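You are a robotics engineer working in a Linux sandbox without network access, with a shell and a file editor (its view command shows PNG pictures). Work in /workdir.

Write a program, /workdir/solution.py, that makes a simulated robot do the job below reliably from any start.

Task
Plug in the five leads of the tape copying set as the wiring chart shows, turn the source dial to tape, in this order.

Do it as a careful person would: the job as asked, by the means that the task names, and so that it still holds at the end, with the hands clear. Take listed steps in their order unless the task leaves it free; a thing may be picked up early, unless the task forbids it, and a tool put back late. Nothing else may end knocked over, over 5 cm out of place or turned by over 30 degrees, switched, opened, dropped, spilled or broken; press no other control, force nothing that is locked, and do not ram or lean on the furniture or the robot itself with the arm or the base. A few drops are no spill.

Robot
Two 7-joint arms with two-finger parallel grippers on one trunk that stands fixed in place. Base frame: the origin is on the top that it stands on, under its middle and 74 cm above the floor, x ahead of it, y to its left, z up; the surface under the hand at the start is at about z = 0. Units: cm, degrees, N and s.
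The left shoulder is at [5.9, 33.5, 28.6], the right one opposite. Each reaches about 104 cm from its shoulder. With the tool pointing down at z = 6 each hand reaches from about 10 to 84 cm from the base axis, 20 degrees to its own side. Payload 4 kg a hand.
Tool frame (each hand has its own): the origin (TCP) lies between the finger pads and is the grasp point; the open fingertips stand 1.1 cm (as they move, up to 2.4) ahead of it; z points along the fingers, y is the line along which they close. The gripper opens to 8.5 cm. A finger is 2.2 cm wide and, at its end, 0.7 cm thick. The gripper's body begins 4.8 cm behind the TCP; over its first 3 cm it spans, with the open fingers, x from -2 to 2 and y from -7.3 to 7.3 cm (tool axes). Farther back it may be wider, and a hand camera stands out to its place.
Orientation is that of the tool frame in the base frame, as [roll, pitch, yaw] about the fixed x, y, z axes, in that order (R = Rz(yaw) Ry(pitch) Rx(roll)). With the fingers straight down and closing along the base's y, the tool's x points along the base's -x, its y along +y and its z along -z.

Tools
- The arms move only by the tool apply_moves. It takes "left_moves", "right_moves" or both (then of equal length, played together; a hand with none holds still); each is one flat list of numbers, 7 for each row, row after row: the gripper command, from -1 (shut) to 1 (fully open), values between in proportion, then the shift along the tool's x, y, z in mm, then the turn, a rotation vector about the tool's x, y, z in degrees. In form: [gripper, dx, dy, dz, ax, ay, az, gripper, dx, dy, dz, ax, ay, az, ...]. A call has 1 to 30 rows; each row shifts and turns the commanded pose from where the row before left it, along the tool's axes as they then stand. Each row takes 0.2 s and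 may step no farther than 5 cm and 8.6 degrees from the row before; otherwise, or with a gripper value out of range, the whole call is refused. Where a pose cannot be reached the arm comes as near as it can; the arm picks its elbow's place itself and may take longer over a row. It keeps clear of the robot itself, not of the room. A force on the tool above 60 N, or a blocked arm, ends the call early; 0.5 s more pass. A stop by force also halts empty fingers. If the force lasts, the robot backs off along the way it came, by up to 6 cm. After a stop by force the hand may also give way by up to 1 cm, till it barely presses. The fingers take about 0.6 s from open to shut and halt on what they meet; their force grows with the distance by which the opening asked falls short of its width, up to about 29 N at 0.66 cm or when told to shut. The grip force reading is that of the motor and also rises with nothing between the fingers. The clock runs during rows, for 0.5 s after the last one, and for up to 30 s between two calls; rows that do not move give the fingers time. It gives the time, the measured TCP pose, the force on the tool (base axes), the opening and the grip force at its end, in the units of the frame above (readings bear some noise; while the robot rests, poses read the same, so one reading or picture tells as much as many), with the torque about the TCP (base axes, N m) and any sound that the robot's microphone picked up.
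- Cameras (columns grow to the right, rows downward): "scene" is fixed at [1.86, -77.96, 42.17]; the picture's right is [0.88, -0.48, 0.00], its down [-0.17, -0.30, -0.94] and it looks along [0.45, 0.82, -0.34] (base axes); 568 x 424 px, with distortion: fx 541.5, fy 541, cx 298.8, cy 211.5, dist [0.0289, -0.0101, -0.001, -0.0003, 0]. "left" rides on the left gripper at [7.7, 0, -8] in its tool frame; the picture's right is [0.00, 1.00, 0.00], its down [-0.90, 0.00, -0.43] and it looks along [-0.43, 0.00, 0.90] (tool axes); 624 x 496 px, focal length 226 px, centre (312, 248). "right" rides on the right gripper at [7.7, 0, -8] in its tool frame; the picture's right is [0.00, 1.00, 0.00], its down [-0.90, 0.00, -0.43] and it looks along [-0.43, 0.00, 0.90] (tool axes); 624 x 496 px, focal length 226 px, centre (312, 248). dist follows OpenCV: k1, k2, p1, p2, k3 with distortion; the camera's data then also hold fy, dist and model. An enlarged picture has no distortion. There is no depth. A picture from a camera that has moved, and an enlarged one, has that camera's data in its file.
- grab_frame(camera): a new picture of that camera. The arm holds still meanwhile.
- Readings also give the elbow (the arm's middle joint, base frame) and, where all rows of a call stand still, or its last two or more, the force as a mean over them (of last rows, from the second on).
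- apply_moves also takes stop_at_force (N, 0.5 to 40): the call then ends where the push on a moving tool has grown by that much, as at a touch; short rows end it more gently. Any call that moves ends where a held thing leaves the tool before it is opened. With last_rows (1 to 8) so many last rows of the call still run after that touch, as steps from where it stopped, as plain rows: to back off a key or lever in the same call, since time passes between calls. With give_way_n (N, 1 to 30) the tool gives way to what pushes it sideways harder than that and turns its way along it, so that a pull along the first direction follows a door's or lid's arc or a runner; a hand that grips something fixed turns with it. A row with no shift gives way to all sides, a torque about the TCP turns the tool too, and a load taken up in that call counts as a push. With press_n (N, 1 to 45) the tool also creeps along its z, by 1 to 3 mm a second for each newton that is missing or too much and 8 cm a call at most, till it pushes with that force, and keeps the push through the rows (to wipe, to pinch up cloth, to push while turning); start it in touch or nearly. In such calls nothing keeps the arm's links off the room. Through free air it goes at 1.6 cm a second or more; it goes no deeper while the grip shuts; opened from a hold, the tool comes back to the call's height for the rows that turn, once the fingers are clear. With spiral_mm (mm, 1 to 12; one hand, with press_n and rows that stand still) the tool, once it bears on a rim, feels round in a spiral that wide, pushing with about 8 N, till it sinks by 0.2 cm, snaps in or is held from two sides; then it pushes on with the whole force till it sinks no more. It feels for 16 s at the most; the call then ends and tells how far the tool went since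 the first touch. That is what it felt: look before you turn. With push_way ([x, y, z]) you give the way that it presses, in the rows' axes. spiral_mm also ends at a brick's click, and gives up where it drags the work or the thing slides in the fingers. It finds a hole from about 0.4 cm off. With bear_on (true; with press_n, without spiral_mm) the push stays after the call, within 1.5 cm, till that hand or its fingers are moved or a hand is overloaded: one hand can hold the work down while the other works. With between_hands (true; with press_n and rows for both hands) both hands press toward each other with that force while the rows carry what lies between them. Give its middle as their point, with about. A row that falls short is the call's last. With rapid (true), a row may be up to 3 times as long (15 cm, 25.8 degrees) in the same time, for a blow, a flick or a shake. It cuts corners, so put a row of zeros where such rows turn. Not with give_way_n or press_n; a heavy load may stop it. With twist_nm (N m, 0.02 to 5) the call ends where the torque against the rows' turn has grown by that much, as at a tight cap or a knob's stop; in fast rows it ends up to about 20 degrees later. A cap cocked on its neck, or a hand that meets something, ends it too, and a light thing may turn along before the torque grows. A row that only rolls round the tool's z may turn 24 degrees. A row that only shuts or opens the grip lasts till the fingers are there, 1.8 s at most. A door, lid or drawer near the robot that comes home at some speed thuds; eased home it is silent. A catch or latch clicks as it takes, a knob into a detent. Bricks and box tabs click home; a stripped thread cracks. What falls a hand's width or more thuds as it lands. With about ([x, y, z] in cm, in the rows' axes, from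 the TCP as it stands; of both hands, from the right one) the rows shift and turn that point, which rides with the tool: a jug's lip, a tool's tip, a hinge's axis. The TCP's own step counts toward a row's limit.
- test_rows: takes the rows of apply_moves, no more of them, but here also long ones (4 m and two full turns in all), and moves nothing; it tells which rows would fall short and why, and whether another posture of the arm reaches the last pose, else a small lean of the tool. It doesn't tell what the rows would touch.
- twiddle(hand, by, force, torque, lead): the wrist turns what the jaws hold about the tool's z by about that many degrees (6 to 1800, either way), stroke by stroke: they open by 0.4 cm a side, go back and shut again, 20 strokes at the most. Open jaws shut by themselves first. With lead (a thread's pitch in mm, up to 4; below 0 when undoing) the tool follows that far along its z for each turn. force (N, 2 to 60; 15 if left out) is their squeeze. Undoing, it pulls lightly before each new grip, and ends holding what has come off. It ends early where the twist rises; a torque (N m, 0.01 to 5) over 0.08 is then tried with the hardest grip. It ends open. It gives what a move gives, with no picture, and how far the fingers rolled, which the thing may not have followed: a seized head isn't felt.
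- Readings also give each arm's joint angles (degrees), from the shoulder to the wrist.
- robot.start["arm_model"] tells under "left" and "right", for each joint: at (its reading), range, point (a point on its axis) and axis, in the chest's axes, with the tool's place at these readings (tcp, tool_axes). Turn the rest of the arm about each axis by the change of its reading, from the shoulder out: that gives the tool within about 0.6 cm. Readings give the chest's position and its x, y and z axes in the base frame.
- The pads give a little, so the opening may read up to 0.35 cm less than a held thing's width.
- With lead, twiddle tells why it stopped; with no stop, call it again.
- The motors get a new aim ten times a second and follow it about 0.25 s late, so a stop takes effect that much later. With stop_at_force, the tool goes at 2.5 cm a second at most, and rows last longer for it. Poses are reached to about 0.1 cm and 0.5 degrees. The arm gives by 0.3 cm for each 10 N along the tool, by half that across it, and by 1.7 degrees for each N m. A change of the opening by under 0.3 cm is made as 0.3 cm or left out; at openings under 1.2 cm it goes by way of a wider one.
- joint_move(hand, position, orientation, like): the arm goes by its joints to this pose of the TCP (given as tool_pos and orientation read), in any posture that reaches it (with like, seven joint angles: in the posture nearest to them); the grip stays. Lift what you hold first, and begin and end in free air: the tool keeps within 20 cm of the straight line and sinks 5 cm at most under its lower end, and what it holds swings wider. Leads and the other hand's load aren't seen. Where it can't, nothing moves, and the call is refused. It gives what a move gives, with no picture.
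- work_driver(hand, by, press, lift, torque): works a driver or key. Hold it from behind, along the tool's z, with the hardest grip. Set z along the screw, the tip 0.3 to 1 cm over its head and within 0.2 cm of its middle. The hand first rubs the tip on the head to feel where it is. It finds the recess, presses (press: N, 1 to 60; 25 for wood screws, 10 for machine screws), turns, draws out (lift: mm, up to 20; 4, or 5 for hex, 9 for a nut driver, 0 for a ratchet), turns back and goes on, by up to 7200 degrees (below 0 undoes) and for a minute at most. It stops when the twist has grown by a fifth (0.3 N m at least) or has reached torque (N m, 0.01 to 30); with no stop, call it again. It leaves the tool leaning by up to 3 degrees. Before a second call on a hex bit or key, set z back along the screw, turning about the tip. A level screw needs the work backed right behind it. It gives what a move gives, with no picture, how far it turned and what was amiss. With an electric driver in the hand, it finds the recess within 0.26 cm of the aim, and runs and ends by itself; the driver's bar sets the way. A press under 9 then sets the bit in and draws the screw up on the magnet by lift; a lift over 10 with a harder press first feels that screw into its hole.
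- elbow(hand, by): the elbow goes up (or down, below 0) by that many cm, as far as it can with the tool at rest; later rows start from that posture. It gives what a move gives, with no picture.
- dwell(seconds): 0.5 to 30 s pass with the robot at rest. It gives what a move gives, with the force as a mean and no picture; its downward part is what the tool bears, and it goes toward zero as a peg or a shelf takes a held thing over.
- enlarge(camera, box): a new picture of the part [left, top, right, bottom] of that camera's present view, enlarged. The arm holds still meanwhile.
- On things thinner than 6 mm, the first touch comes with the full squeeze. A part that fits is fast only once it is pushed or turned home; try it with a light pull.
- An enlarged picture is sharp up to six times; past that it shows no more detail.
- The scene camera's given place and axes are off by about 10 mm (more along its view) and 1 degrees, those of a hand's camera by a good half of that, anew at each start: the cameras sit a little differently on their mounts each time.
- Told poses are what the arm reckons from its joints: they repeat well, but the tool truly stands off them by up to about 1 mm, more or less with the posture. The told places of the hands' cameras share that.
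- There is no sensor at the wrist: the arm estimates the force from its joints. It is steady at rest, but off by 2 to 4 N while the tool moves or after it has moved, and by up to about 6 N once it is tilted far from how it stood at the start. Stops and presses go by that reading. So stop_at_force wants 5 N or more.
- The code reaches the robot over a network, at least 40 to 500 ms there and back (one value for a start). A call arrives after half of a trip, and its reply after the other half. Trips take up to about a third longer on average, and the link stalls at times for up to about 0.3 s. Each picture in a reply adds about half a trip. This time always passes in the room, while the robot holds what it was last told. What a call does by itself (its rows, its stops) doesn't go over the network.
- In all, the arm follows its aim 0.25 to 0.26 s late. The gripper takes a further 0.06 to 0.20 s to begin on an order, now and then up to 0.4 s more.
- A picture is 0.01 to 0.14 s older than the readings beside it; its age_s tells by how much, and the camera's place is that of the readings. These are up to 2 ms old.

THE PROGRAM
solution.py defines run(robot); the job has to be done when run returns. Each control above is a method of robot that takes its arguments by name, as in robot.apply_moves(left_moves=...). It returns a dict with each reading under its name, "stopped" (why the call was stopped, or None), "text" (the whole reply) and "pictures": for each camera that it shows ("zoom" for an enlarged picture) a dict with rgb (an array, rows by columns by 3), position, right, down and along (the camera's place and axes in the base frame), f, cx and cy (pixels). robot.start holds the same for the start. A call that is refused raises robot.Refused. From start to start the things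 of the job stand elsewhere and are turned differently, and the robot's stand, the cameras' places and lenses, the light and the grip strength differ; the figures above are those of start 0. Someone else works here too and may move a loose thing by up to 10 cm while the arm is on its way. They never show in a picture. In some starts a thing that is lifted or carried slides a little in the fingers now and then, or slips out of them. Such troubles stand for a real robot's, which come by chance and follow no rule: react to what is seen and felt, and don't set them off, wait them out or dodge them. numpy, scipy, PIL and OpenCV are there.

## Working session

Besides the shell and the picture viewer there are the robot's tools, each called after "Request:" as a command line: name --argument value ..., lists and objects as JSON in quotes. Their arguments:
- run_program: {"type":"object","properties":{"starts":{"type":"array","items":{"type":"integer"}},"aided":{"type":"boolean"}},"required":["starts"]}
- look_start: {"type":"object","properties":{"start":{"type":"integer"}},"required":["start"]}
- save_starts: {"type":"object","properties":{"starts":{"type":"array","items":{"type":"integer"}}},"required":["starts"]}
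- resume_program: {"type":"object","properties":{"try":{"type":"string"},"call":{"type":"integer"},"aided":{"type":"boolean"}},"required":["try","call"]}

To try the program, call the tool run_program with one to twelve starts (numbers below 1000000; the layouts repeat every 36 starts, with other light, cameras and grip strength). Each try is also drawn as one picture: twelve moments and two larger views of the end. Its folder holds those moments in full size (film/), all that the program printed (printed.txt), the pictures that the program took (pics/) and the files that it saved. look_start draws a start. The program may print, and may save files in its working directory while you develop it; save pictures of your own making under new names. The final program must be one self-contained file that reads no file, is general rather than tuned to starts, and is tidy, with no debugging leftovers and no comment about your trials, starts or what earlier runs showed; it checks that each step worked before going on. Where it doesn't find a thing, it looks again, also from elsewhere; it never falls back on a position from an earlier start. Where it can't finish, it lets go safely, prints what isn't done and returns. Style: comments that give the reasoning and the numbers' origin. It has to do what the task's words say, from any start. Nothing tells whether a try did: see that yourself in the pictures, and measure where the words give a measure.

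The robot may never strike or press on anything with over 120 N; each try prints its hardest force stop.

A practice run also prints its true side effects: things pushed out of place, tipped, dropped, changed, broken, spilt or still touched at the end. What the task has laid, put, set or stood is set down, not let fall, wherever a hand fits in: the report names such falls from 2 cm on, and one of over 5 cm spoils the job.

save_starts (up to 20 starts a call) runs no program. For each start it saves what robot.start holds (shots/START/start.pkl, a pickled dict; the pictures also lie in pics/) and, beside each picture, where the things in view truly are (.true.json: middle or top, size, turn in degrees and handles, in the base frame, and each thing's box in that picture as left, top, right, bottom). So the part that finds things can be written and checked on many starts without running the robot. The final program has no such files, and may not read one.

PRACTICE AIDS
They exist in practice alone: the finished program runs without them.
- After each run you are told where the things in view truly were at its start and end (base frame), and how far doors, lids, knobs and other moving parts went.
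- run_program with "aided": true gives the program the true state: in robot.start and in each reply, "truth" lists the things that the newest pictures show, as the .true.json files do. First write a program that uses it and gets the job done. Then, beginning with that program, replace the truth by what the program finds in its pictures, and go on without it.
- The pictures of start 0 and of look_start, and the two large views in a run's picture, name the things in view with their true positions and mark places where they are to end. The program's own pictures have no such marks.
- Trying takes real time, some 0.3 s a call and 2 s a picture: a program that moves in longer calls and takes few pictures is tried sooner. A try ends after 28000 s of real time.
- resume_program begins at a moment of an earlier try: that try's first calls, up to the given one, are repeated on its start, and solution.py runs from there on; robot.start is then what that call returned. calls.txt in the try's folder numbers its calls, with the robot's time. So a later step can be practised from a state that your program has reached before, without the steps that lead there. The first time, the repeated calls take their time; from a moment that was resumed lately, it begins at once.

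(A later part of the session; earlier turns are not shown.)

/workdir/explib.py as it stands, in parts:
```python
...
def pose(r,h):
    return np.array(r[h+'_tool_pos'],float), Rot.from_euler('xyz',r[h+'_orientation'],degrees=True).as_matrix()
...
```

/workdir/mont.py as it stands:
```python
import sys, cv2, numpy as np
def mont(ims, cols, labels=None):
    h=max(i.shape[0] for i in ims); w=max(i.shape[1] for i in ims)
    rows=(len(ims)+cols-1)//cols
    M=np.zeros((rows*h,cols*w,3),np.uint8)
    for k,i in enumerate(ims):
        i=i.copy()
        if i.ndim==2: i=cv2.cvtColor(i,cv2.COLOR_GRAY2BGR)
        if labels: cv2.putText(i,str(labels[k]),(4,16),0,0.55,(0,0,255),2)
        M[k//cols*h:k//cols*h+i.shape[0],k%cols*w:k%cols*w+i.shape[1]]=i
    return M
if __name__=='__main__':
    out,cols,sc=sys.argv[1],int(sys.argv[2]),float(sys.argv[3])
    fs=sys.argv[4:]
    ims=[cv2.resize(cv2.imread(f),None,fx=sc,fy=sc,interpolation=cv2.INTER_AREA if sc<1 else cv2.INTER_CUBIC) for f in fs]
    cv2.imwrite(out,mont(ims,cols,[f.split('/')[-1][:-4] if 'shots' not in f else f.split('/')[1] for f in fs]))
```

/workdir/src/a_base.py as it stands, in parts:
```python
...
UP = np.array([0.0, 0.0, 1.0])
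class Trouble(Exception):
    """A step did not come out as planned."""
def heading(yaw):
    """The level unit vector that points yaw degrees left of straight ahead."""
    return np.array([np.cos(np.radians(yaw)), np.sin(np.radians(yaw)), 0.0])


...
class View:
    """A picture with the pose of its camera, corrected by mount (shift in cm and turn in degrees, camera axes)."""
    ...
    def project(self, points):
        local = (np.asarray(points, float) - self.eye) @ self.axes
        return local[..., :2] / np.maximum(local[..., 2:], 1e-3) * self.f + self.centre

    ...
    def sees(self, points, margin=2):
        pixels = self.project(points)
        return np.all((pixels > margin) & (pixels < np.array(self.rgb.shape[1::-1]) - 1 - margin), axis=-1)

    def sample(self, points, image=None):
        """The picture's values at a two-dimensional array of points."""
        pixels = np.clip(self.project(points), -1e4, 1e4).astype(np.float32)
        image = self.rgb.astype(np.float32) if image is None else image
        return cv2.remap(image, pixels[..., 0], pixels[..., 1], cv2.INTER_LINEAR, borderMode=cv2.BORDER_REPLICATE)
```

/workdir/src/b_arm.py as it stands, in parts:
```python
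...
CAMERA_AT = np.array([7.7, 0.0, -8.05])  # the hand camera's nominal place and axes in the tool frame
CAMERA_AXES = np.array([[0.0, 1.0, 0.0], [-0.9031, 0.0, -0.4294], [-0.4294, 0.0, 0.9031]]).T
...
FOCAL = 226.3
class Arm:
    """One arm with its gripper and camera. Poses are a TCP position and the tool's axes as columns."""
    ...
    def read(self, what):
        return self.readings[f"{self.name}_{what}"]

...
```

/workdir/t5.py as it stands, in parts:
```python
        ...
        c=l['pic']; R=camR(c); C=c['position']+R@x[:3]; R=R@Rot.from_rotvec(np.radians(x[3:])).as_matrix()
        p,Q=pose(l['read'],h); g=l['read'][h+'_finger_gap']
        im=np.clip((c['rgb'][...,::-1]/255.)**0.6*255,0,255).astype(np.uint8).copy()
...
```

Request:
run_program --starts '[26,13,8,22,19]'

```text
start 26: the program ran to its end; ended at 79 s after 54 calls; force stops 0; side effects: none; picture: runs/006_start26/film.png
truly, at the start (base frame, cm): red lead middle [28.4, 25.9, 0.3]; red plug middle [37.2, 34.6, 0.6], turned -60.0 degrees; red plug middle [40.2, 28.9, 0.6], turned -60.0 degrees; yellow lead middle [19.3, 20.4, 0.4]; yellow plug middle [30.9, 17.8, 0.7], turned -118.0 degrees; yellow plug middle [28.3, 11.9, 0.6], turned -120.0 degrees; green lead middle [28.4, 1.7, 0.5]; green plug middle [39.1, 8.0, 0.6], turned -68.0 degrees; green plug middle [40.4, 2.5, 0.6], turned -74.0 degrees; white lead middle [24.2, 0.2, 0.3]; white plug middle [35.6, -4.1, 0.7], turned -124.0 degrees; white plug middle [32.4, -9.0, 0.6], turned -124.0 degrees; blue lead middle [27.9, -20.1, 0.3]; blue plug middle [39.6, -17.3, 0.5], turned -92.0 degrees; blue plug middle [39.4, -23.7, 0.5], turned -92.0 degrees; source dial middle [51.0, -1.9, 8.1], turned to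 0.0 degrees (shut 0.0, open 120.0)
truly, at the end (base frame, cm): red lead middle [28.4, 25.9, 0.3]; red plug middle [37.2, 34.6, 0.6], turned -60.0 degrees; red plug middle [40.2, 28.9, 0.6], turned -60.0 degrees; yellow lead middle [19.3, 20.4, 0.4]; yellow plug middle [30.9, 17.8, 0.7], turned -118.0 degrees; yellow plug middle [28.3, 11.9, 0.6], turned -120.0 degrees; green lead middle [28.4, 1.7, 0.5]; green plug middle [39.1, 8.0, 0.6], turned -68.0 degrees; green plug middle [40.4, 2.5, 0.6], turned -74.0 degrees; white lead middle [24.2, 0.2, 0.3]; white plug middle [35.6, -4.1, 0.7], turned -124.0 degrees; white plug middle [32.4, -9.0, 0.6], turned -124.0 degrees; blue lead middle [27.9, -20.1, 0.3]; blue plug middle [39.6, -17.3, 0.5], turned -92.0 degrees; blue plug middle [39.4, -23.7, 0.5], turned -92.0 degrees; source dial middle [51.0, -1.9, 8.1], turned to 0.0 degrees (shut 0.0, open 120.0)
truly, parts that move: source dial turns from 0 (shut) to 120 (open) degrees: 0 at the start, 0 to 0 on the way, 0 at the end

start 13: the program ran to its end; ended at 104 s after 54 calls; force stops 0; side effects: none; picture: runs/006_start13/film.png
truly, at the start (base frame, cm): red lead middle [10.4, 9.1, 0.3]; red plug middle [22.1, 12.9, 0.6], turned -85.0 degrees; red plug middle [22.4, 6.5, 0.6], turned -87.0 degrees; yellow lead middle [22.3, 14.0, 0.3]; yellow plug middle [34.1, 11.8, 0.6], turned -116.0 degrees; yellow plug middle [31.3, 6.0, 0.6], turned -116.0 degrees; green lead middle [24.2, -10.3, 0.3]; green plug middle [36.4, -11.2, 0.6], turned -109.0 degrees; green plug middle [34.3, -17.2, 0.6], turned -109.0 degrees; white lead middle [20.8, -23.0, 0.3]; white plug middle [33.1, -21.9, 0.6], turned -100.0 degrees; white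 plug middle [32.0, -28.2, 0.6], turned -100.0 degrees; blue lead middle [22.5, -31.4, 0.3]; blue plug middle [34.5, -32.5, 0.5], turned -111.0 degrees; blue plug middle [32.2, -38.5, 0.5], turned -111.0 degrees; source dial middle [47.9, -17.0, 8.1], turned to 0.0 degrees (shut 0.0, open 120.0)
truly, at the end (base frame, cm): red lead middle [10.4, 9.1, 0.3]; red plug middle [22.1, 12.9, 0.6], turned -85.0 degrees; red plug middle [22.4, 6.5, 0.6], turned -87.0 degrees; yellow lead middle [22.3, 14.0, 0.3]; yellow plug middle [34.1, 11.8, 0.6], turned -116.0 degrees; yellow plug middle [31.3, 6.0, 0.6], turned -116.0 degrees; green lead middle [24.2, -10.3, 0.3]; green plug middle [36.4, -11.2, 0.6], turned -109.0 degrees; green plug middle [34.3, -17.2, 0.6], turned -109.0 degrees; white lead middle [20.8, -23.0, 0.3]; white plug middle [33.1, -21.9, 0.6], turned -100.0 degrees; white plug middle [32.0, -28.2, 0.6], turned -100.0 degrees; blue lead middle [22.5, -31.4, 0.3]; blue plug middle [34.5, -32.5, 0.5], turned -111.0 degrees; blue plug middle [32.2, -38.5, 0.5], turned -111.0 degrees; source dial middle [47.9, -17.0, 8.1], turned to 0.0 degrees (shut 0.0, open 120.0)
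truly, parts that move: source dial turns from 0 (shut) to 120 (open) degrees: 0 at the start, 0 to 0 on the way, 0 at the end

start 8: the program ran to its end; ended at 81 s after 54 calls; force stops 0; side effects: none; picture: runs/006_start8/film.png
truly, at the start (base frame, cm): red lead middle [23.3, 33.8, 0.3]; red plug middle [35.5, 32.2, 0.6], turned -112.0 degrees; red plug middle [33.0, 26.3, 0.6], turned -112.0 degrees; yellow lead middle [26.9, 21.7, 0.3]; yellow plug middle [38.2, 17.4, 0.6], turned -126.0 degrees; yellow plug middle [34.4, 12.2, 0.6], turned -126.0 degrees; green lead middle [25.8, -1.1, 0.4]; green plug middle [35.6, 6.5, 0.6], turned -62.0 degrees; green plug middle [37.9, 0.7, 0.6], turned -70.0 degrees; white lead middle [23.9, -2.1, 0.5]; white plug middle [36.2, -6.5, 0.6], turned -119.0 degrees; white plug middle [30.7, -11.6, 0.6], turned -129.0 degrees; blue lead middle [28.4, -23.1, 0.3]; blue plug middle [40.4, -24.7, 0.5], turned -113.0 degrees; blue plug middle [37.8, -30.6, 0.5], turned -113.0 degrees; source dial middle [52.9, -7.0, 8.1], turned to 0.0 degrees (shut 0.0, open 120.0)
truly, at the end (base frame, cm): red lead middle [23.3, 33.8, 0.3]; red plug middle [35.5, 32.2, 0.6], turned -112.0 degrees; red plug middle [33.0, 26.3, 0.6], turned -112.0 degrees; yellow lead middle [26.9, 21.7, 0.3]; yellow plug middle [38.2, 17.4, 0.6], turned -126.0 degrees; yellow plug middle [34.4, 12.2, 0.6], turned -126.0 degrees; green lead middle [25.8, -1.1, 0.4]; green plug middle [35.6, 6.5, 0.6], turned -62.0 degrees; green plug middle [37.9, 0.7, 0.6], turned -70.0 degrees; white lead middle [23.9, -2.1, 0.5]; white plug middle [36.2, -6.5, 0.6], turned -119.0 degrees; white plug middle [30.7, -11.6, 0.6], turned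 -129.0 degrees; blue lead middle [28.4, -23.1, 0.3]; blue plug middle [40.4, -24.7, 0.5], turned -113.0 degrees; blue plug middle [37.8, -30.6, 0.5], turned -113.0 degrees; source dial middle [52.9, -7.0, 8.1], turned to 0.0 degrees (shut 0.0, open 120.0)
truly, parts that move: source dial turns from 0 (shut) to 120 (open) degrees: 0 at the start, 0 to 0 on the way, 0 at the end

start 22: the program ran to its end; ended at 95 s after 54 calls; force stops 0; side effects: none; picture: runs/006_start22/film.png
truly, at the start (base frame, cm): red lead middle [25.8, 42.8, 0.3]; red plug middle [37.7, 45.8, 0.6], turned -91.0 degrees; red plug middle [37.6, 39.4, 0.6], turned -91.0 degrees; yellow lead middle [24.4, 17.5, 0.3]; yellow plug middle [32.9, 26.0, 0.6], turned -60.0 degrees; yellow plug middle [36.1, 20.5, 0.6], turned -60.0 degrees; green lead middle [26.7, 7.6, 0.3]; green plug middle [39.0, 9.6, 0.6], turned -97.0 degrees; green plug middle [38.1, 3.2, 0.6], turned -97.0 degrees; white lead middle [24.2, -5.1, 0.3]; white plug middle [35.9, -1.4, 0.6], turned -87.0 degrees; white plug middle [36.3, -7.8, 0.6], turned -87.0 degrees; blue lead middle [24.8, -19.6, 0.3]; blue plug middle [36.6, -17.2, 0.5], turned -94.0 degrees; blue plug middle [36.1, -23.6, 0.5], turned -94.0 degrees; source dial middle [51.2, 3.0, 8.1], turned to 0.0 degrees (shut 0.0, open 120.0)
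truly, at the end (base frame, cm): red lead middle [25.8, 42.8, 0.3]; red plug middle [37.7, 45.8, 0.6], turned -91.0 degrees; red plug middle [37.6, 39.4, 0.6], turned -91.0 degrees; yellow lead middle [24.4, 17.5, 0.3]; yellow plug middle [32.9, 26.0, 0.6], turned -60.0 degrees; yellow plug middle [36.1, 20.5, 0.6], turned -60.0 degrees; green lead middle [26.7, 7.6, 0.3]; green plug middle [39.0, 9.6, 0.6], turned -97.0 degrees; green plug middle [38.1, 3.2, 0.6], turned -97.0 degrees; white lead middle [24.2, -5.1, 0.3]; white plug middle [35.9, -1.4, 0.6], turned -87.0 degrees; white plug middle [36.3, -7.8, 0.6], turned -87.0 degrees; blue lead middle [24.8, -19.6, 0.3]; blue plug middle [36.6, -17.2, 0.5], turned -94.0 degrees; blue plug middle [36.1, -23.6, 0.5], turned -94.0 degrees; source dial middle [51.2, 3.0, 8.1], turned to 0.0 degrees (shut 0.0, open 120.0)
truly, parts that move: source dial turns from 0 (shut) to 120 (open) degrees: 0 at the start, 0 to 0 on the way, 0 at the end

start 19: the program ran to its end; ended at 79 s after 54 calls; force stops 0; side effects: none; picture: runs/006_start19/film.png
truly, at the start (base frame, cm): red lead middle [21.0, 34.1, 0.3]; red plug middle [33.2, 32.9, 0.6], turned -111.0 degrees; red plug middle [31.0, 26.9, 0.6], turned -111.0 degrees; yellow lead middle [24.1, 19.1, 0.3]; yellow plug middle [35.5, 14.8, 0.6], turned -126.0 degrees; yellow plug middle [31.2, 9.3, 0.6], turned -126.0 degrees; green lead middle [30.6, 10.3, 0.3]; green plug middle [42.7, 12.7, 0.6], turned -93.0 degrees; green plug middle [42.3, 6.3, 0.6], turned -93.0 degrees; white lead middle [28.4, -22.8, 0.3]; white plug middle [38.9, -16.2, 0.6], turned -68.0 degrees; white plug middle [40.2, -21.4, 0.6], turned -69.0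 degrees; blue lead middle [19.1, -19.9, 0.4]; blue plug middle [31.7, -22.8, 0.6], turned -112.0 degrees; blue plug middle [26.8, -27.9, 0.7], turned -116.0 degrees; source dial middle [51.8, -8.0, 8.1], turned to 0.0 degrees (shut 0.0, open 120.0)
truly, at the end (base frame, cm): red lead middle [21.0, 34.1, 0.3]; red plug middle [33.2, 32.9, 0.6], turned -111.0 degrees; red plug middle [31.0, 26.9, 0.6], turned -111.0 degrees; yellow lead middle [24.1, 19.1, 0.3]; yellow plug middle [35.5, 14.8, 0.6], turned -126.0 degrees; yellow plug middle [31.2, 9.3, 0.6], turned -126.0 degrees; green lead middle [30.6, 10.3, 0.3]; green plug middle [42.7, 12.7, 0.6], turned -93.0 degrees; green plug middle [42.3, 6.3, 0.6], turned -93.0 degrees; white lead middle [28.4, -22.8, 0.3]; white plug middle [38.9, -16.2, 0.6], turned -68.0 degrees; white plug middle [40.2, -21.4, 0.6], turned -69.0 degrees; blue lead middle [19.1, -19.9, 0.4]; blue plug middle [31.7, -22.8, 0.6], turned -112.0 degrees; blue plug middle [26.8, -27.9, 0.7], turned -116.0 degrees; source dial middle [51.8, -8.0, 8.1], turned to 0.0 degrees (shut 0.0, open 120.0)
truly, parts that move: source dial turns from 0 (shut) to 120 (open) degrees: 0 at the start, 0 to 0 on the way, 0 at the end
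```

```bash
ls /workdir/runs; df -h /workdir | tail -1
```

```text
003_start0
004_start0
004_start14
005_start0
006_start13
006_start19
006_start22
006_start26
006_start8
/dev/vda        252G  1.9G   80G   3% /
```

```bash
cd /workdir; cat > src/c_calib.py <<'E'


# ---------------------------------------------------------------- how each hand camera really sits

PAD_HALF = 1.1  # a finger is 2.2 cm wide
PAD_THICK = 0.7


def tip_reach(opening):
    """How far the fingertips stand ahead of the TCP: they swing on 5.7 cm links, 1.1 cm open and 2.4 cm shut."""
    return np.sqrt(5.7 ** 2 - (opening / 2 - 0.52) ** 2) - 3.3


def edge_offsets(view, points, normals, span):
    """Where along each normal, within span, the colour inside an outline gives way to the colour outside."""
    steps = np.linspace(-span, span, 41)
    profile = view.sample(points[:, None] + normals[:, None] * steps[:, None])
    contrast = np.median(profile[:, :6], axis=(0, 1)) - np.median(profile[:, -6:], axis=(0, 1))
    level = cv2.GaussianBlur(profile @ contrast / (contrast @ contrast + 1e-6), (0, 0), sigmaX=1.5, sigmaY=0.01)
    fall = -np.gradient(level, axis=1)
    near_peak = abs(np.arange(len(steps)) - fall.argmax(1)[:, None]) < 8
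    weight = np.clip(fall - fall.max(1, keepdims=True) / 2, 0, None) * near_peak + 1e-12
    return weight @ steps / weight.sum(1)


def soft(residuals, scale):
    """Residuals in units of scale, flattened as by a Cauchy loss so that stray ones count little."""
    return np.sign(residuals) * np.sqrt(np.log1p((residuals / scale) ** 2))


def matched_features(views):
    """Rows of (view, other view, pixel, other pixel) for printed details that two views share."""
    sift = cv2.SIFT_create(1200, contrastThreshold=0.03, enable_precise_upscale=True)
    found = [sift.detectAndCompute(cv2.cvtColor(view.rgb, cv2.COLOR_RGB2GRAY), None) for view in views]
    rows = []
    for i, j in itertools.combinations(range(len(views)), 2):
        if min(len(found[i][0]), len(found[j][0])) < 2:
            continue
        pairs = [a for a, b in cv2.BFMatcher().knnMatch(found[i][1], found[j][1], k=2) if a.distance < 0.7 * b.distance]
        for pair in pairs:
            one, other = found[i][0][pair.queryIdx].pt, found[j][0][pair.trainIdx].pt
            a, b = views[i].rays(one), views[j].rays(other)
            depths = np.linalg.lstsq(np.stack([a, -b], 1), views[j].eye - views[i].eye, rcond=None)[0]
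            here, there = views[i].eye + a * depths[0], views[j].eye + b * depths[1]
            # The gripper stays put in the picture, and the rays to a true detail pass within the mount's error.
            if np.hypot(one[0] - other[0], one[1] - other[1]) > 6 and depths.min() > 12 and depths.max() < 70 \
                    and np.linalg.norm(here - there) < 3 and here[2] > -3:
                rows.append((i, j, *one, *other))
    return np.array(rows).reshape(-1, 6)


def pad_edges(opening):
    """Points and outward normals (tool frame) on the end and the back of both pads, on the camera's side."""
    points, normals = [], []
    for side in (-1, 1):
        for share in np.linspace(0.2, 0.8, 6):
            points.append([PAD_HALF, side * (opening / 2 + PAD_THICK * share), tip_reach(opening)])
            normals.append([0, 0, 1])
    for side in (-1, 1):
        for back in np.linspace(0.15, 0.55, 6):
            points.append([PAD_HALF, side * (opening / 2 + PAD_THICK), tip_reach(opening) - back])
            normals.append([0, side, 0])
    return np.array(points), np.array(normals, float)


def fit_mount(arm, views, finger_views):
    """The camera's offset from its told pose.

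    Rays to the same detail from several views have to meet, which fixes the turn well and the shift to a
    millimetre or two; the edges of the finger pads then tie the camera to the tool.
    """
    matches = matched_features(views)
    if len(matches) < 150:
        raise Trouble(f"the {arm.name} camera sees too few details to be calibrated")
    first, second = matches[:, 0].astype(int), matches[:, 1].astype(int)

    def misses(mount, scale, pads):
        fitted = [View(view.picture, mount) for view in views]
        eyes, a, b = np.array([view.eye for view in fitted]), np.zeros((len(first), 3)), np.zeros((len(first), 3))
        for index, view in enumerate(fitted):
            a[first == index] = view.rays(matches[first == index, 2:4])
            b[second == index] = view.rays(matches[second == index, 4:6])
        across_a, across_b = np.cross(eyes[second] - eyes[first], a), np.cross(eyes[second] - eyes[first], b)
        pixels = FOCAL * (across_a * b).sum(1) / np.sqrt((across_a ** 2 + across_b ** 2).sum(1))
        # Matches share their views' pose errors, so together they count like only a hundred independent ones.
        terms = [soft(pixels, scale) * np.sqrt(100 / len(pixels)), mount / 0.8]
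        for picture, (place, axes), seen, points, normals in pads:
            view = View(picture, mount)
            eye, rays = axes.T @ (view.eye - place), view.rays(seen) @ axes
            hits = eye + rays * (PAD_HALF - eye[0]) / rays[:, :1]
            terms.append(soft(((hits - points) * normals).sum(1), 0.03) / 2)
        return np.concatenate(terms)

    mount = np.zeros(6)
    for scale in (3.0, 1.0, 0.4):
        mount = least_squares(misses, mount, args=(scale, [])).x
    for span in (0.45, 0.25):
        pads = []
        for told, opening in finger_views:
            axes = told.axes @ CAMERA_AXES.T
            place = told.eye - axes @ CAMERA_AT
            view = View(told.picture, mount)
            points, normals = pad_edges(opening)
            for part in (slice(0, 12), slice(12, 24)):
                edge, outward = place + points[part] @ axes.T, normals[part] @ axes.T
                seen = view.project(edge + outward * edge_offsets(view, edge, outward, span)[:, None])
                pads.append((told.picture, (place, axes), seen, points[part], normals[part]))
        mount = least_squares(misses, mount, args=(0.4, pads)).x
    return mount
E
cat > dev.py <<'E'
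import pickle, glob, sys, time
import numpy as np, cv2
from mont import mont
np.set_printoptions(precision=2,suppress=True,linewidth=170)
for f in sorted(glob.glob('src/[a-m]_*.py')): exec(compile(open(f).read(),f,'exec'))
def load(run):
    start,log=pickle.load(open(run+'/log.pkl','rb')); rd=dict(start); out=[]
    for i,(n,kw,r) in enumerate(log):
        if isinstance(r,str): continue
        if n in('grab_frame','enlarge'):
            out.append(dict(i=i+1,hand=kw['camera'],zoom=n=='enlarge',pic=list(r['pictures'].values())[0],rd=dict(rd),truth=r.get('truth')))
        else: rd.update(r)
    return out
E
cat > t9.py <<'E'
from dev import *
import re
M={}
for run in sorted(glob.glob('runs/006*')):
    L=load(run)
    for h in ('left','right'):
        P=[l for l in L if l['hand']==h]; arm=Arm(None,h,P[0]['rd'])
        views=[View(l['pic'],np.zeros(6)) for l in P[2:10]]
        fv=[(View(l['pic'],np.zeros(6)),l['rd'][h+'_finger_gap']) for l in P[10:12]]
        t=time.time(); m0=fit_mount(arm,views,[]); t=time.time()-t; m1=fit_mount(arm,views,fv)
        o=[]
        for m in (m0,m1):
          for told,g in fv:
            axes = told.axes @ CAMERA_AXES.T; place = told.eye - axes @ CAMERA_AT
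            pts,ns=pad_edges(g); v=View(told.picture,m)
            e=np.r_[edge_offsets(v,place+pts[:12]@axes.T,ns[:12]@axes.T,.45),edge_offsets(v,place+pts[12:]@axes.T,ns[12:]@axes.T,.45)]
            o.append(np.median(e.reshape(4,6),1))
        print(run[9:],h[0],len(matched_features(views)),f'{t:.1f}s',m0,'d',m1-m0,'\n     ',*o)
        M[run,h]=m1
pickle.dump(M,open('mounts.pkl','wb'))
E
python3 t9.py
```

```text
start13 l 868 1.2s [-0.43 -0.18  0.05 -0.59 -0.1  -0.11] d [-0.08 -0.13  0.1  -0.16  0.13 -0.01] 
      [-0.14  0.3   0.12  0.07] [-0.21 -0.21 -0.08  0.04] [-0.02  0.04  0.15  0.06] [-0.02 -0.01 -0.01  0.  ]
start13 r 718 1.0s [ 0.07  0.13 -0.44  0.08 -0.36 -0.23] d [-0.03 -0.17  0.12 -0.17  0.01  0.03] 
      [-0.09 -0.19 -0.05 -0.01] [-0.38 -0.38  0.03 -0.02] [0.01 0.11 0.02 0.01] [-0.1  -0.11 -0.03 -0.03]
start19 l 796 1.1s [-0.59 -0.71 -0.44 -0.35 -0.53 -0.25] d [-0.02 -0.08  0.04 -0.06  0.02 -0.02] 
      [-0.11 -0.1  -0.03  0.  ] [-0.17 -0.16 -0.05 -0.03] [0.01 0.02 0.01 0.01] [-0.04 -0.04 -0.03 -0.03]
start19 r 724 1.1s [-0.24  0.67 -0.88 -0.   -0.05  0.25] d [ 0.01 -0.19  0.13 -0.19 -0.05  0.07] 
      [-0.27 -0.29 -0.01 -0.04] [-0.34 -0.34 -0.02 -0.05] [0.04 0.   0.05 0.02] [-0.02 -0.03 -0.01 -0.01]
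start22 l 466 0.8s [-0.01 -0.38 -0.76  0.34  0.54 -0.44] d [-0.08 -0.22  0.16 -0.19  0.16 -0.04] 
      [-0.35 -0.31 -0.07 -0.03] [-0.4  -0.38 -0.1   0.21] [-0.01  0.04  0.02  0.01] [-0.05 -0.03 -0.01  0.11]
start22 r 523 1.0s [-0.25  0.46 -0.21 -0.6   0.14 -0.16] d [ 0.02 -0.15  0.13 -0.15 -0.05  0.03] 
      [-0.23 -0.24  0.02 -0.03] [-0.3  -0.31  0.01  0.05] [ 0.01 -0.    0.05  0.02] [-0.05 -0.05  0.01  0.01]
start26 l 1193 1.2s [ 0.15 -0.14  1.55  0.11 -0.28  0.22] d [-0.08 -0.22  0.08 -0.25  0.13 -0.04] 
      [-0.29 -0.29 -0.11  0.01] [-0.35 -0.36 -0.1  -0.13] [ 0.01  0.01 -0.41 -0.18] [-0.03 -0.04 -0.    0.  ]
start26 r 786 0.9s [0.24 0.35 1.22 0.04 0.18 0.63] d [-0.01 -0.19  0.06 -0.23  0.    0.04] 
      [-0.27 -0.26 -0.11 -0.07] [-0.33 -0.34 -0.05 -0.13] [ 0.01  0.01 -0.42  0.01] [-0.04 -0.05  0.07 -0.06]
start8 l 1089 1.2s [ 0.23 -0.11  0.71  0.12  0.42 -0.23] d [ 0.   -0.25  0.09 -0.27  0.03 -0.02] 
      [-0.35 -0.34 -0.02 -0.01] [-0.39 -0.39  0.35  0.28] [0.01 0.01 0.09 0.1 ] [-0.02 -0.03 -0.02 -0.01]
start8 r 595 1.0s [ 0.08 -0.07  0.71 -0.24  0.06 -0.01] d [-0.01 -0.17  0.02 -0.18 -0.    0.01] 
      [-0.21 -0.21 -0.1  -0.07] [-0.28 -0.28 -0.06 -0.04] [0.01 0.01 0.   0.01] [-0.04 -0.05 -0.01 -0.01]
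```

```bash
cd /workdir; cat > src/c_calib.py <<'E'


# ---------------------------------------------------------------- how each hand camera really sits

def soft(residuals, scale):
    """Residuals in units of scale, flattened as by a Cauchy loss so that stray ones count little."""
    return np.sign(residuals) * np.sqrt(np.log1p((residuals / scale) ** 2))


def matched_features(views):
    """Rows of (view, other view, pixel, other pixel) for printed details that two views share."""
    sift = cv2.SIFT_create(1200, contrastThreshold=0.03, enable_precise_upscale=True)
    found = [sift.detectAndCompute(cv2.cvtColor(view.rgb, cv2.COLOR_RGB2GRAY), None) for view in views]
    rows = []
    for i, j in itertools.combinations(range(len(views)), 2):
        if min(len(found[i][0]), len(found[j][0])) < 2:
            continue
        pairs = [a for a, b in cv2.BFMatcher().knnMatch(found[i][1], found[j][1], k=2) if a.distance < 0.7 * b.distance]
        for pair in pairs:
            one, other = found[i][0][pair.queryIdx].pt, found[j][0][pair.trainIdx].pt
            a, b = views[i].rays(one), views[j].rays(other)
            depths = np.linalg.lstsq(np.stack([a, -b], 1), views[j].eye - views[i].eye, rcond=None)[0]
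            here, there = views[i].eye + a * depths[0], views[j].eye + b * depths[1]
            # The gripper stays put in the picture, and the rays to a true detail pass within the mount's error.
            if np.hypot(one[0] - other[0], one[1] - other[1]) > 6 and depths.min() > 12 and depths.max() < 70 \
                    and np.linalg.norm(here - there) < 3 and here[2] > -3:
                rows.append((i, j, *one, *other))
    return np.array(rows).reshape(-1, 6)


def fit_mount(views):
    """The camera's offset from its told pose: the one with which the rays to each detail meet. None if unsure."""
    matches = matched_features(views)
    if len(matches) < 150:
        return None
    first, second = matches[:, 0].astype(int), matches[:, 1].astype(int)

    def misses(mount):
        fitted = [View(view.picture, mount) for view in views]
        eyes, a, b = np.array([view.eye for view in fitted]), np.zeros((len(first), 3)), np.zeros((len(first), 3))
        for index, view in enumerate(fitted):
            a[first == index] = view.rays(matches[first == index, 2:4])
            b[second == index] = view.rays(matches[second == index, 4:6])
        across_a, across_b = np.cross(eyes[second] - eyes[first], a), np.cross(eyes[second] - eyes[first], b)
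        return FOCAL * (across_a * b).sum(1) / np.sqrt((across_a ** 2 + across_b ** 2).sum(1))

    mount = np.zeros(6)
    for pixels in (3.0, 1.0, 0.4):
        mount = least_squares(misses, mount, loss="cauchy", f_scale=pixels).x
    return mount if np.median(abs(misses(mount))) < 0.7 else None
E
cat > src/d_devices.py <<'E'


# ---------------------------------------------------------------- the devices and their sockets

SOCKET_Z = 3.6
RING = 0.93  # radius of a round socket's coloured ring
FRAME = (1.22, 0.85)  # half width and half height of a data socket's blue frame


@dataclass
class Device:
    """A box with sockets in its front. Its pose is the middle of the front, at the sockets' height, and its yaw."""
    name: str
    size: tuple  # width, depth, height
    sockets: dict  # label: (cm left of the middle, the log ratio of its red, green and blue to the front's)
    front: np.ndarray = None
    yaw: float = 0.0

    def socket(self, label):
        return self.front + self.sockets[label][0] * heading(self.yaw + 90)

    def corners(self):
        width, depth, height = self.size
        return np.array([self.front + heading(self.yaw) * x + heading(self.yaw + 90) * y + UP * (z - SOCKET_Z)
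                         for x in (0, depth) for y in (-width / 2, width / 2) for z in (0, height)])


def copying_set():
    """The five devices from left to right; sizes and colours are as measured in calibrated pictures."""
    return {device.name: device for device in (
        Device("battery pack", (7.0, 11.0, 7.0), {"9V OUT": (0.0, (1.1, 0.9, -0.2))}),
        Device("cassette player", (21.0, 11.0, 7.0), {
            "9V IN": (7.9, (0.15, 0.0, -0.9)), "REC L": (3.9, (0.25, 0.25, 0.2)), "REC R": (0.4, (0.0, -0.9, -0.9)),
            "PLAY L": (-4.1, (0.25, 0.25, 0.2)), "PLAY R": (-7.9, (0.0, -0.9, -0.9))}),
        Device("audio converter", (20.0, 11.0, 7.0), {
            "IN L": (7.6, (1.1, 0.9, 0.7)), "IN R": (4.0, (0.9, -0.3, -0.5)), "MIC": (0.2, (1.0, 0.5, 0.4)),
            "DATA": (-3.7, (0.05, 0.2, 0.5)), "SPKR": (-7.6, (0.1, 0.5, -0.1))}),
        Device("disk drive", (6.0, 11.0, 10.0), {"DATA": (0.0, (-0.3, 0.0, 0.45))}),
        Device("small speaker", (9.0, 11.0, 14.0), {"IN": (0.0, (-0.9, -0.4, -0.7))}))}


def outline(label, count=40):
    """Points (left, up) round a socket's ring or frame, with their outward normals."""
    if label != "DATA":
        angles = np.linspace(0, 2 * np.pi, count, endpoint=False)
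        normals = np.stack([np.cos(angles), np.sin(angles)], 1)
        return normals * RING, normals
    normals = np.repeat([[0, 1], [0, -1], [1, 0], [-1, 0]], count // 4, axis=0)
    along = np.tile(np.linspace(-0.75, 0.75, count // 4), 4)[:, None] * abs(normals[:, ::-1])
    return (normals + along) * FRAME, normals.astype(float)


def on_front(flat, yaw):
    return flat[..., :1] * heading(yaw + 90) + flat[..., 1:] * UP


def log_colours(view):
    return np.log(cv2.GaussianBlur(view.rgb.astype(np.float32), (0, 0), 0.7) + 4)


def socket_likeness(views, label, contrast, places, yaw):
    """For a grid of places, how well the step in colour all round a socket's outline shows there, up to 1."""
    contrast = np.array(contrast, np.float32)
    edge, normals = outline(label, 12)
    scores = []
    for view, image in views:
        score = 0
        for point, normal in zip(edge, normals):
            step = view.sample(places + on_front(point - 0.24 * normal, yaw), image) \
                - view.sample(places + on_front(point + 0.24 * normal, yaw), image)
            share = step @ contrast / (contrast @ contrast)
            stray = np.linalg.norm(step - share[..., None] * contrast, axis=-1) / np.linalg.norm(contrast)
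            score = score + np.clip(np.minimum(share, 2.5 - share), -0.3, 0.9) / 0.9 - np.minimum(stray, 0.5)
        scores.append(np.where(view.sees(places), score / len(edge), 0))
    # A finger or a cord may hide the socket in some of the views.
    return np.sort(scores, axis=0)[len(views) // 2:].mean(0)


def find_device(views, device, x_range, y_range):
    """The best (likeness, front, yaw) for a device whose front's middle lies in the given ranges."""
    cell, half = 0.2, max(abs(offset) for offset, _ in device.sockets.values())
    margin = np.array([round(half * 0.45 / cell), round(half / cell)]) + 1
    xs = np.arange(x_range[0] - margin[0] * cell, x_range[1] + margin[0] * cell, cell)
    ys = np.arange(y_range[0] - margin[1] * cell, y_range[1] + margin[1] * cell, cell)
    places = np.stack([*np.meshgrid(xs, ys, indexing="ij"), np.full((len(xs), len(ys)), SOCKET_Z)], -1)
    views = [(view, log_colours(view)) for view in views]
    maps = {label: socket_likeness(views, label, contrast, places, device.yaw)
            for label, (_, contrast) in device.sockets.items()}
    inner = np.s_[margin[0]:-margin[0], margin[1]:-margin[1]]
    best = (-1.0, None, None)
    for yaw in np.arange(-25.0, 26.0) if half else [device.yaw]:
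        shifts = {label: np.round(offset * heading(yaw + 90)[:2] / cell).astype(int)
                  for label, (offset, _) in device.sockets.items()}
        total = np.mean([np.roll(maps[label], -shift, (0, 1)) for label, shift in shifts.items()], axis=0)[inner]
        at = np.unravel_index(total.argmax(), total.shape)
        if total[at] > best[0]:
            best = (float(total[at]), places[inner][at], float(yaw))
    return best


def edge_offsets(view, points, normals, span):
    """Where along each normal, within span, the colour inside an outline gives way to the colour outside."""
    steps = np.linspace(-span, span, 41)
    profile = view.sample(points[:, None] + normals[:, None] * steps[:, None])
    contrast = np.median(profile[:, :10], axis=(0, 1)) - np.median(profile[:, -10:], axis=(0, 1))
    level = cv2.GaussianBlur(profile @ contrast / (contrast @ contrast + 1e-6), (0, 0), sigmaX=1.5, sigmaY=0.01)
    fall = -np.gradient(level, axis=1)
    near_peak = abs(np.arange(len(steps)) - fall.argmax(1)[:, None]) < 8
    weight = np.clip(fall - fall.max(1, keepdims=True) / 2, 0, None) * near_peak + 1e-12
    return weight @ steps / weight.sum(1)


def fit_socket(views, label, centre, yaw):
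    """Fit a socket's outline to its edges in the views: (centre, yaw, the share of the edge that fits)."""
    edge, normals = outline(label)

    def misses(pose, rays):
        ahead, left = heading(pose[3]), heading(pose[3] + 90)
        terms = []
        for view, ray in zip(views, rays):
            hits = view.eye + ray * (((pose[:3] - view.eye) @ ahead) / (ray @ ahead))[:, None] - pose[:3]
            flat = np.stack([hits @ left, hits[:, 2]], 1)
            terms.append(((flat - edge) * normals).sum(1) if label == "DATA" else np.linalg.norm(flat, axis=1) - RING)
        return np.concatenate(terms) - pose[4]  # blur makes an outline look a little larger or smaller

    pose = np.array([*centre, yaw, 0.0])
    for span, scale in ((0.45, 0.1), (0.35, 0.04), (0.25, 0.02), (0.2, 0.02)):
        points, outward = pose[:3] + on_front(edge, pose[3]), on_front(normals, pose[3])
        rays = [view.rays(view.project(points + outward * edge_offsets(view, points, outward, span)[:, None]))
                for view in views]
        pose = least_squares(lambda p: np.r_[soft(misses(p, rays), scale), (p[2] - SOCKET_Z) / 0.1, p[4] / 0.03], pose).x
    return pose[:3], float(pose[3]), float(np.mean(abs(misses(pose, rays)) < 0.05))
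E
cat > t10.py <<'E'
from dev import *
M={}; C={}
for run in sorted(glob.glob('runs/006*')):
    L=load(run); V=[]
    for h in ('left','right'):
        P=[l for l in L if l['hand']==h]
        m=fit_mount([View(l['pic'],np.zeros(6)) for l in P[2:10]]); M[run,h]=m
        V+=[View(P[i]['pic'],m) for i in (5,7,9)]
    D=copying_set(); o=[]; t=time.time()
    for n,d in D.items():
        sc,f,yaw=find_device(V,d,(34,56),(-50,50))
        d.front,d.yaw=f,yaw
        lab=list(d.sockets)[0]
        vs=[v for v in V if v.sees(d.socket(lab),10)]
        c,y,q=fit_socket(vs,lab,d.socket(lab),yaw)
        o.append(f'{sc:.2f} {f[:2]} {yaw:.0f}>{y:.0f} q{q:.1f}|')
        for lab in d.sockets:
            e,nn=outline(lab,12)
            for v in V:
                if v.sees(d.socket(lab),10) and abs(v.eye[1]-d.socket(lab)[1])<22:
                    im=log_colours(v)
                    C.setdefault((n,lab),[]).append(np.median((v.sample((d.socket(lab)+on_front(e-.24*nn,y))[None],im)-v.sample((d.socket(lab)+on_front(e+.24*nn,y))[None],im))[0],0))
    print(run[9:],*o,round(time.time()-t))
pickle.dump(M,open('mounts.pkl','wb'))
for k,v in C.items(): print(k,np.median(v,0),end='; ')
E
python3 t10.py
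```

```text
start13 0.46 [41.6 22.2] 0>4 q0.7| 0.86 [42.2  6.6] 0>4 q0.6| 0.76 [ 42.2 -17. ] 0>-0 q0.4| 0.57 [ 42.  -33.8] 0>-1 q0.5| 0.43 [48.6 15.8] 0>14 q0.4| 7
start19 0.46 [46.2 -0.2] 0>-1 q0.5| 0.79 [47.  16.6] 0>4 q0.6| 0.77 [46. -8.] -2>-1 q0.6| 0.68 [ 47.  -23.2] 0>-4 q0.4| 0.72 [ 45.6 -33. ] 0>-2 q0.5| 7
start22 0.44 [45.2 10.8] 0>4 q0.5| 0.68 [46.4 27.6] -1>-3 q0.5| 0.79 [45.2  3.2] 0>4 q0.5| 0.76 [ 47.  -13.2] 0>-2 q0.5| 0.76 [ 46.6 -22.4] 0>-30 q0.6| 7
start26 0.41 [45.   5.8] 0>2 q0.6| 0.74 [45.8 21.2] 5>7 q0.5| 0.80 [45.2 -1.8] 0>2 q0.6| 0.61 [ 45.8 -16.8] 0>-13 q0.6| 0.89 [ 44.4 -28.2] 0>-8 q0.8| 7
start8 0.48 [47.2  0.6] 0>1 q0.6| 0.82 [46.8 17.4] 0>1 q0.5| 0.80 [47.2 -7. ] 0>1 q0.6| 0.62 [ 45.4 -22.4] 0>-7 q0.4| 0.81 [ 46.2 -34. ] 0>-4 q0.6| 9
('battery pack', '9V OUT') [0.93 0.89 0.81]; ('cassette player', '9V IN') [ 0.14  0.02 -0.5 ]; ('cassette player', 'REC L') [0.22 0.23 0.22]; ('cassette player', 'REC R') [-0.05 -0.68 -0.83]; ('cassette player', 'PLAY L') [0.23 0.23 0.23]; ('cassette player', 'PLAY R') [-0.04 -0.68 -0.85]; ('audio converter', 'IN L') [0.94 0.89 0.76]; ('audio converter', 'IN R') [ 0.6  -0.07 -0.27]; ('audio converter', 'MIC') [0.82 0.57 0.55]; ('audio converter', 'DATA') [0.02 0.15 0.34]; ('audio converter', 'SPKR') [0.13 0.43 0.  ]; ('disk drive', 'DATA') [-0.2  -0.03  0.28]; ('small speaker', 'IN') [-0.6  -0.35 -0.62]; 
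```

```bash
cd /workdir; cat >> src/d_devices.py <<'E'


def find_row(views, devices):
    """Place all devices: the converter has the surest pattern, the others stand side by side with it."""
    names = list(devices)
    scores = {}
    for index, neighbour in ((2, None), (1, 2), (0, 1), (3, 2), (4, 3)):
        device = devices[names[index]]
        y_range = (-40.0, 30.0)
        if neighbour is not None:
            beside = devices[names[neighbour]]
            gaps = (device.size[0] + beside.size[0]) / 2 + np.array([-3.0, 18.0])
            y_range = sorted(beside.front[1] + gaps * (neighbour - index))
        scores[device.name], device.front, device.yaw = find_device(views, device, (30.0, 56.0), y_range)
    return scores
E
cat > t10.py <<'E'
from dev import *
M=pickle.load(open('mounts.pkl','rb')); C={}; ims=[]; DD={}
for run in sorted(glob.glob('runs/006*')):
    L=load(run); V=[]
    for h in ('left','right'):
        P=[l for l in L if l['hand']==h]
        V+=[View(P[i]['pic'],M[run,h]) for i in (5,7,9)]
    D=copying_set(); o=[]; t=time.time()
    S=find_row(V,D); DD[run]={n:(d.front,d.yaw) for n,d in D.items()}
    for n,d in D.items():
        o.append(f'{S[n]:.2f} {d.front[:2]} {d.yaw:.0f}|')
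        for lab in d.sockets:
            e,nn=outline(lab,12); y=d.yaw
            for v in V:
                if v.sees(d.socket(lab),10) and abs(v.eye[1]-d.socket(lab)[1])<32:
                    im=log_colours(v)
                    C.setdefault((n[:4],lab),[]).append(np.median((v.sample((d.socket(lab)+on_front(e-.24*nn,y))[None],im)-v.sample((d.socket(lab)+on_front(e+.24*nn,y))[None],im))[0],0))
    print(run[9:],*o,round(time.time()-t))
    for h in ('left',):
      P=[l for l in L if l['hand']==h]
      X,Y=np.meshgrid(np.arange(62,12,-.1),np.arange(50,-50,-.1),indexing='ij'); G=np.stack([X,Y,0*X+.6],-1)
      a,b=[View(P[i]['pic'],M[run,h]) for i in (0,1)]
      im=np.where((Y<0)[...,None],a.sample(G),b.sample(G)).astype(np.uint8)[...,::-1].copy()
      for d in D.values():
        c=d.corners(); e=a.eye; c=e+(c-e)*((.6-e[2])/(c[:,2]-e[2]))[:,None]
        cv2.polylines(im,[cv2.convexHull(np.c_[(50-c[:,1])*10,(62-c[:,0])*10].astype(np.int32))],True,(0,0,255))
      ims.append(im)
for k,v in C.items(): print(k,np.median(v,0),end='; ')
pickle.dump(DD,open('devs.pkl','wb'))
cv2.imwrite('v/a.png',mont(ims[1:],2))
E
python3 t10.py
```

```text
start13 0.46 [41.6 22.3] 0| 0.86 [42.2  6.7] 0| 0.76 [ 42.2 -17. ] 0| 0.57 [ 42.  -33.8] 0| 0.28 [ 38.6 -43.1] 0| 5
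start19 0.21 [45.  32.1] 0| 0.81 [47.  16.5] 0| 0.77 [46. -8.] -2| 0.68 [ 47.  -23.2] 0| 0.75 [ 45.6 -33.1] 0| 5
start22 0.16 [46.4 43.9] 0| 0.69 [46.4 27.7] -1| 0.79 [45.2  3.2] 0| 0.76 [ 47.  -13.2] 0| 0.75 [ 46.6 -22.5] 0| 5
start26 0.19 [45.2 38.9] 0| 0.75 [45.8 21.1] 5| 0.80 [45.2 -1.8] 0| 0.61 [ 45.8 -16.8] 0| 0.87 [ 44.4 -28.3] 0| 5
start8 0.22 [46.4 33.7] 0| 0.83 [46.8 17.3] 0| 0.80 [47.2 -7. ] 0| 0.62 [ 45.4 -22.4] 0| 0.77 [ 46.2 -34.1] 0| 5
('batt', '9V OUT') [0.74 0.72 0.42]; ('cass', '9V IN') [ 0.13  0.02 -0.48]; ('cass', 'REC L') [0.22 0.23 0.22]; ('cass', 'REC R') [-0.05 -0.66 -0.81]; ('cass', 'PLAY L') [0.22 0.23 0.22]; ('cass', 'PLAY R') [-0.05 -0.65 -0.8 ]; ('audi', 'IN L') [0.91 0.87 0.74]; ('audi', 'IN R') [ 0.59 -0.07 -0.26]; ('audi', 'MIC') [0.8  0.56 0.55]; ('audi', 'DATA') [0.03 0.15 0.34]; ('audi', 'SPKR') [0.12 0.42 0.01]; ('disk', 'DATA') [-0.19 -0.03  0.25]; ('smal', 'IN') [-0.61 -0.32 -0.58]; 
```

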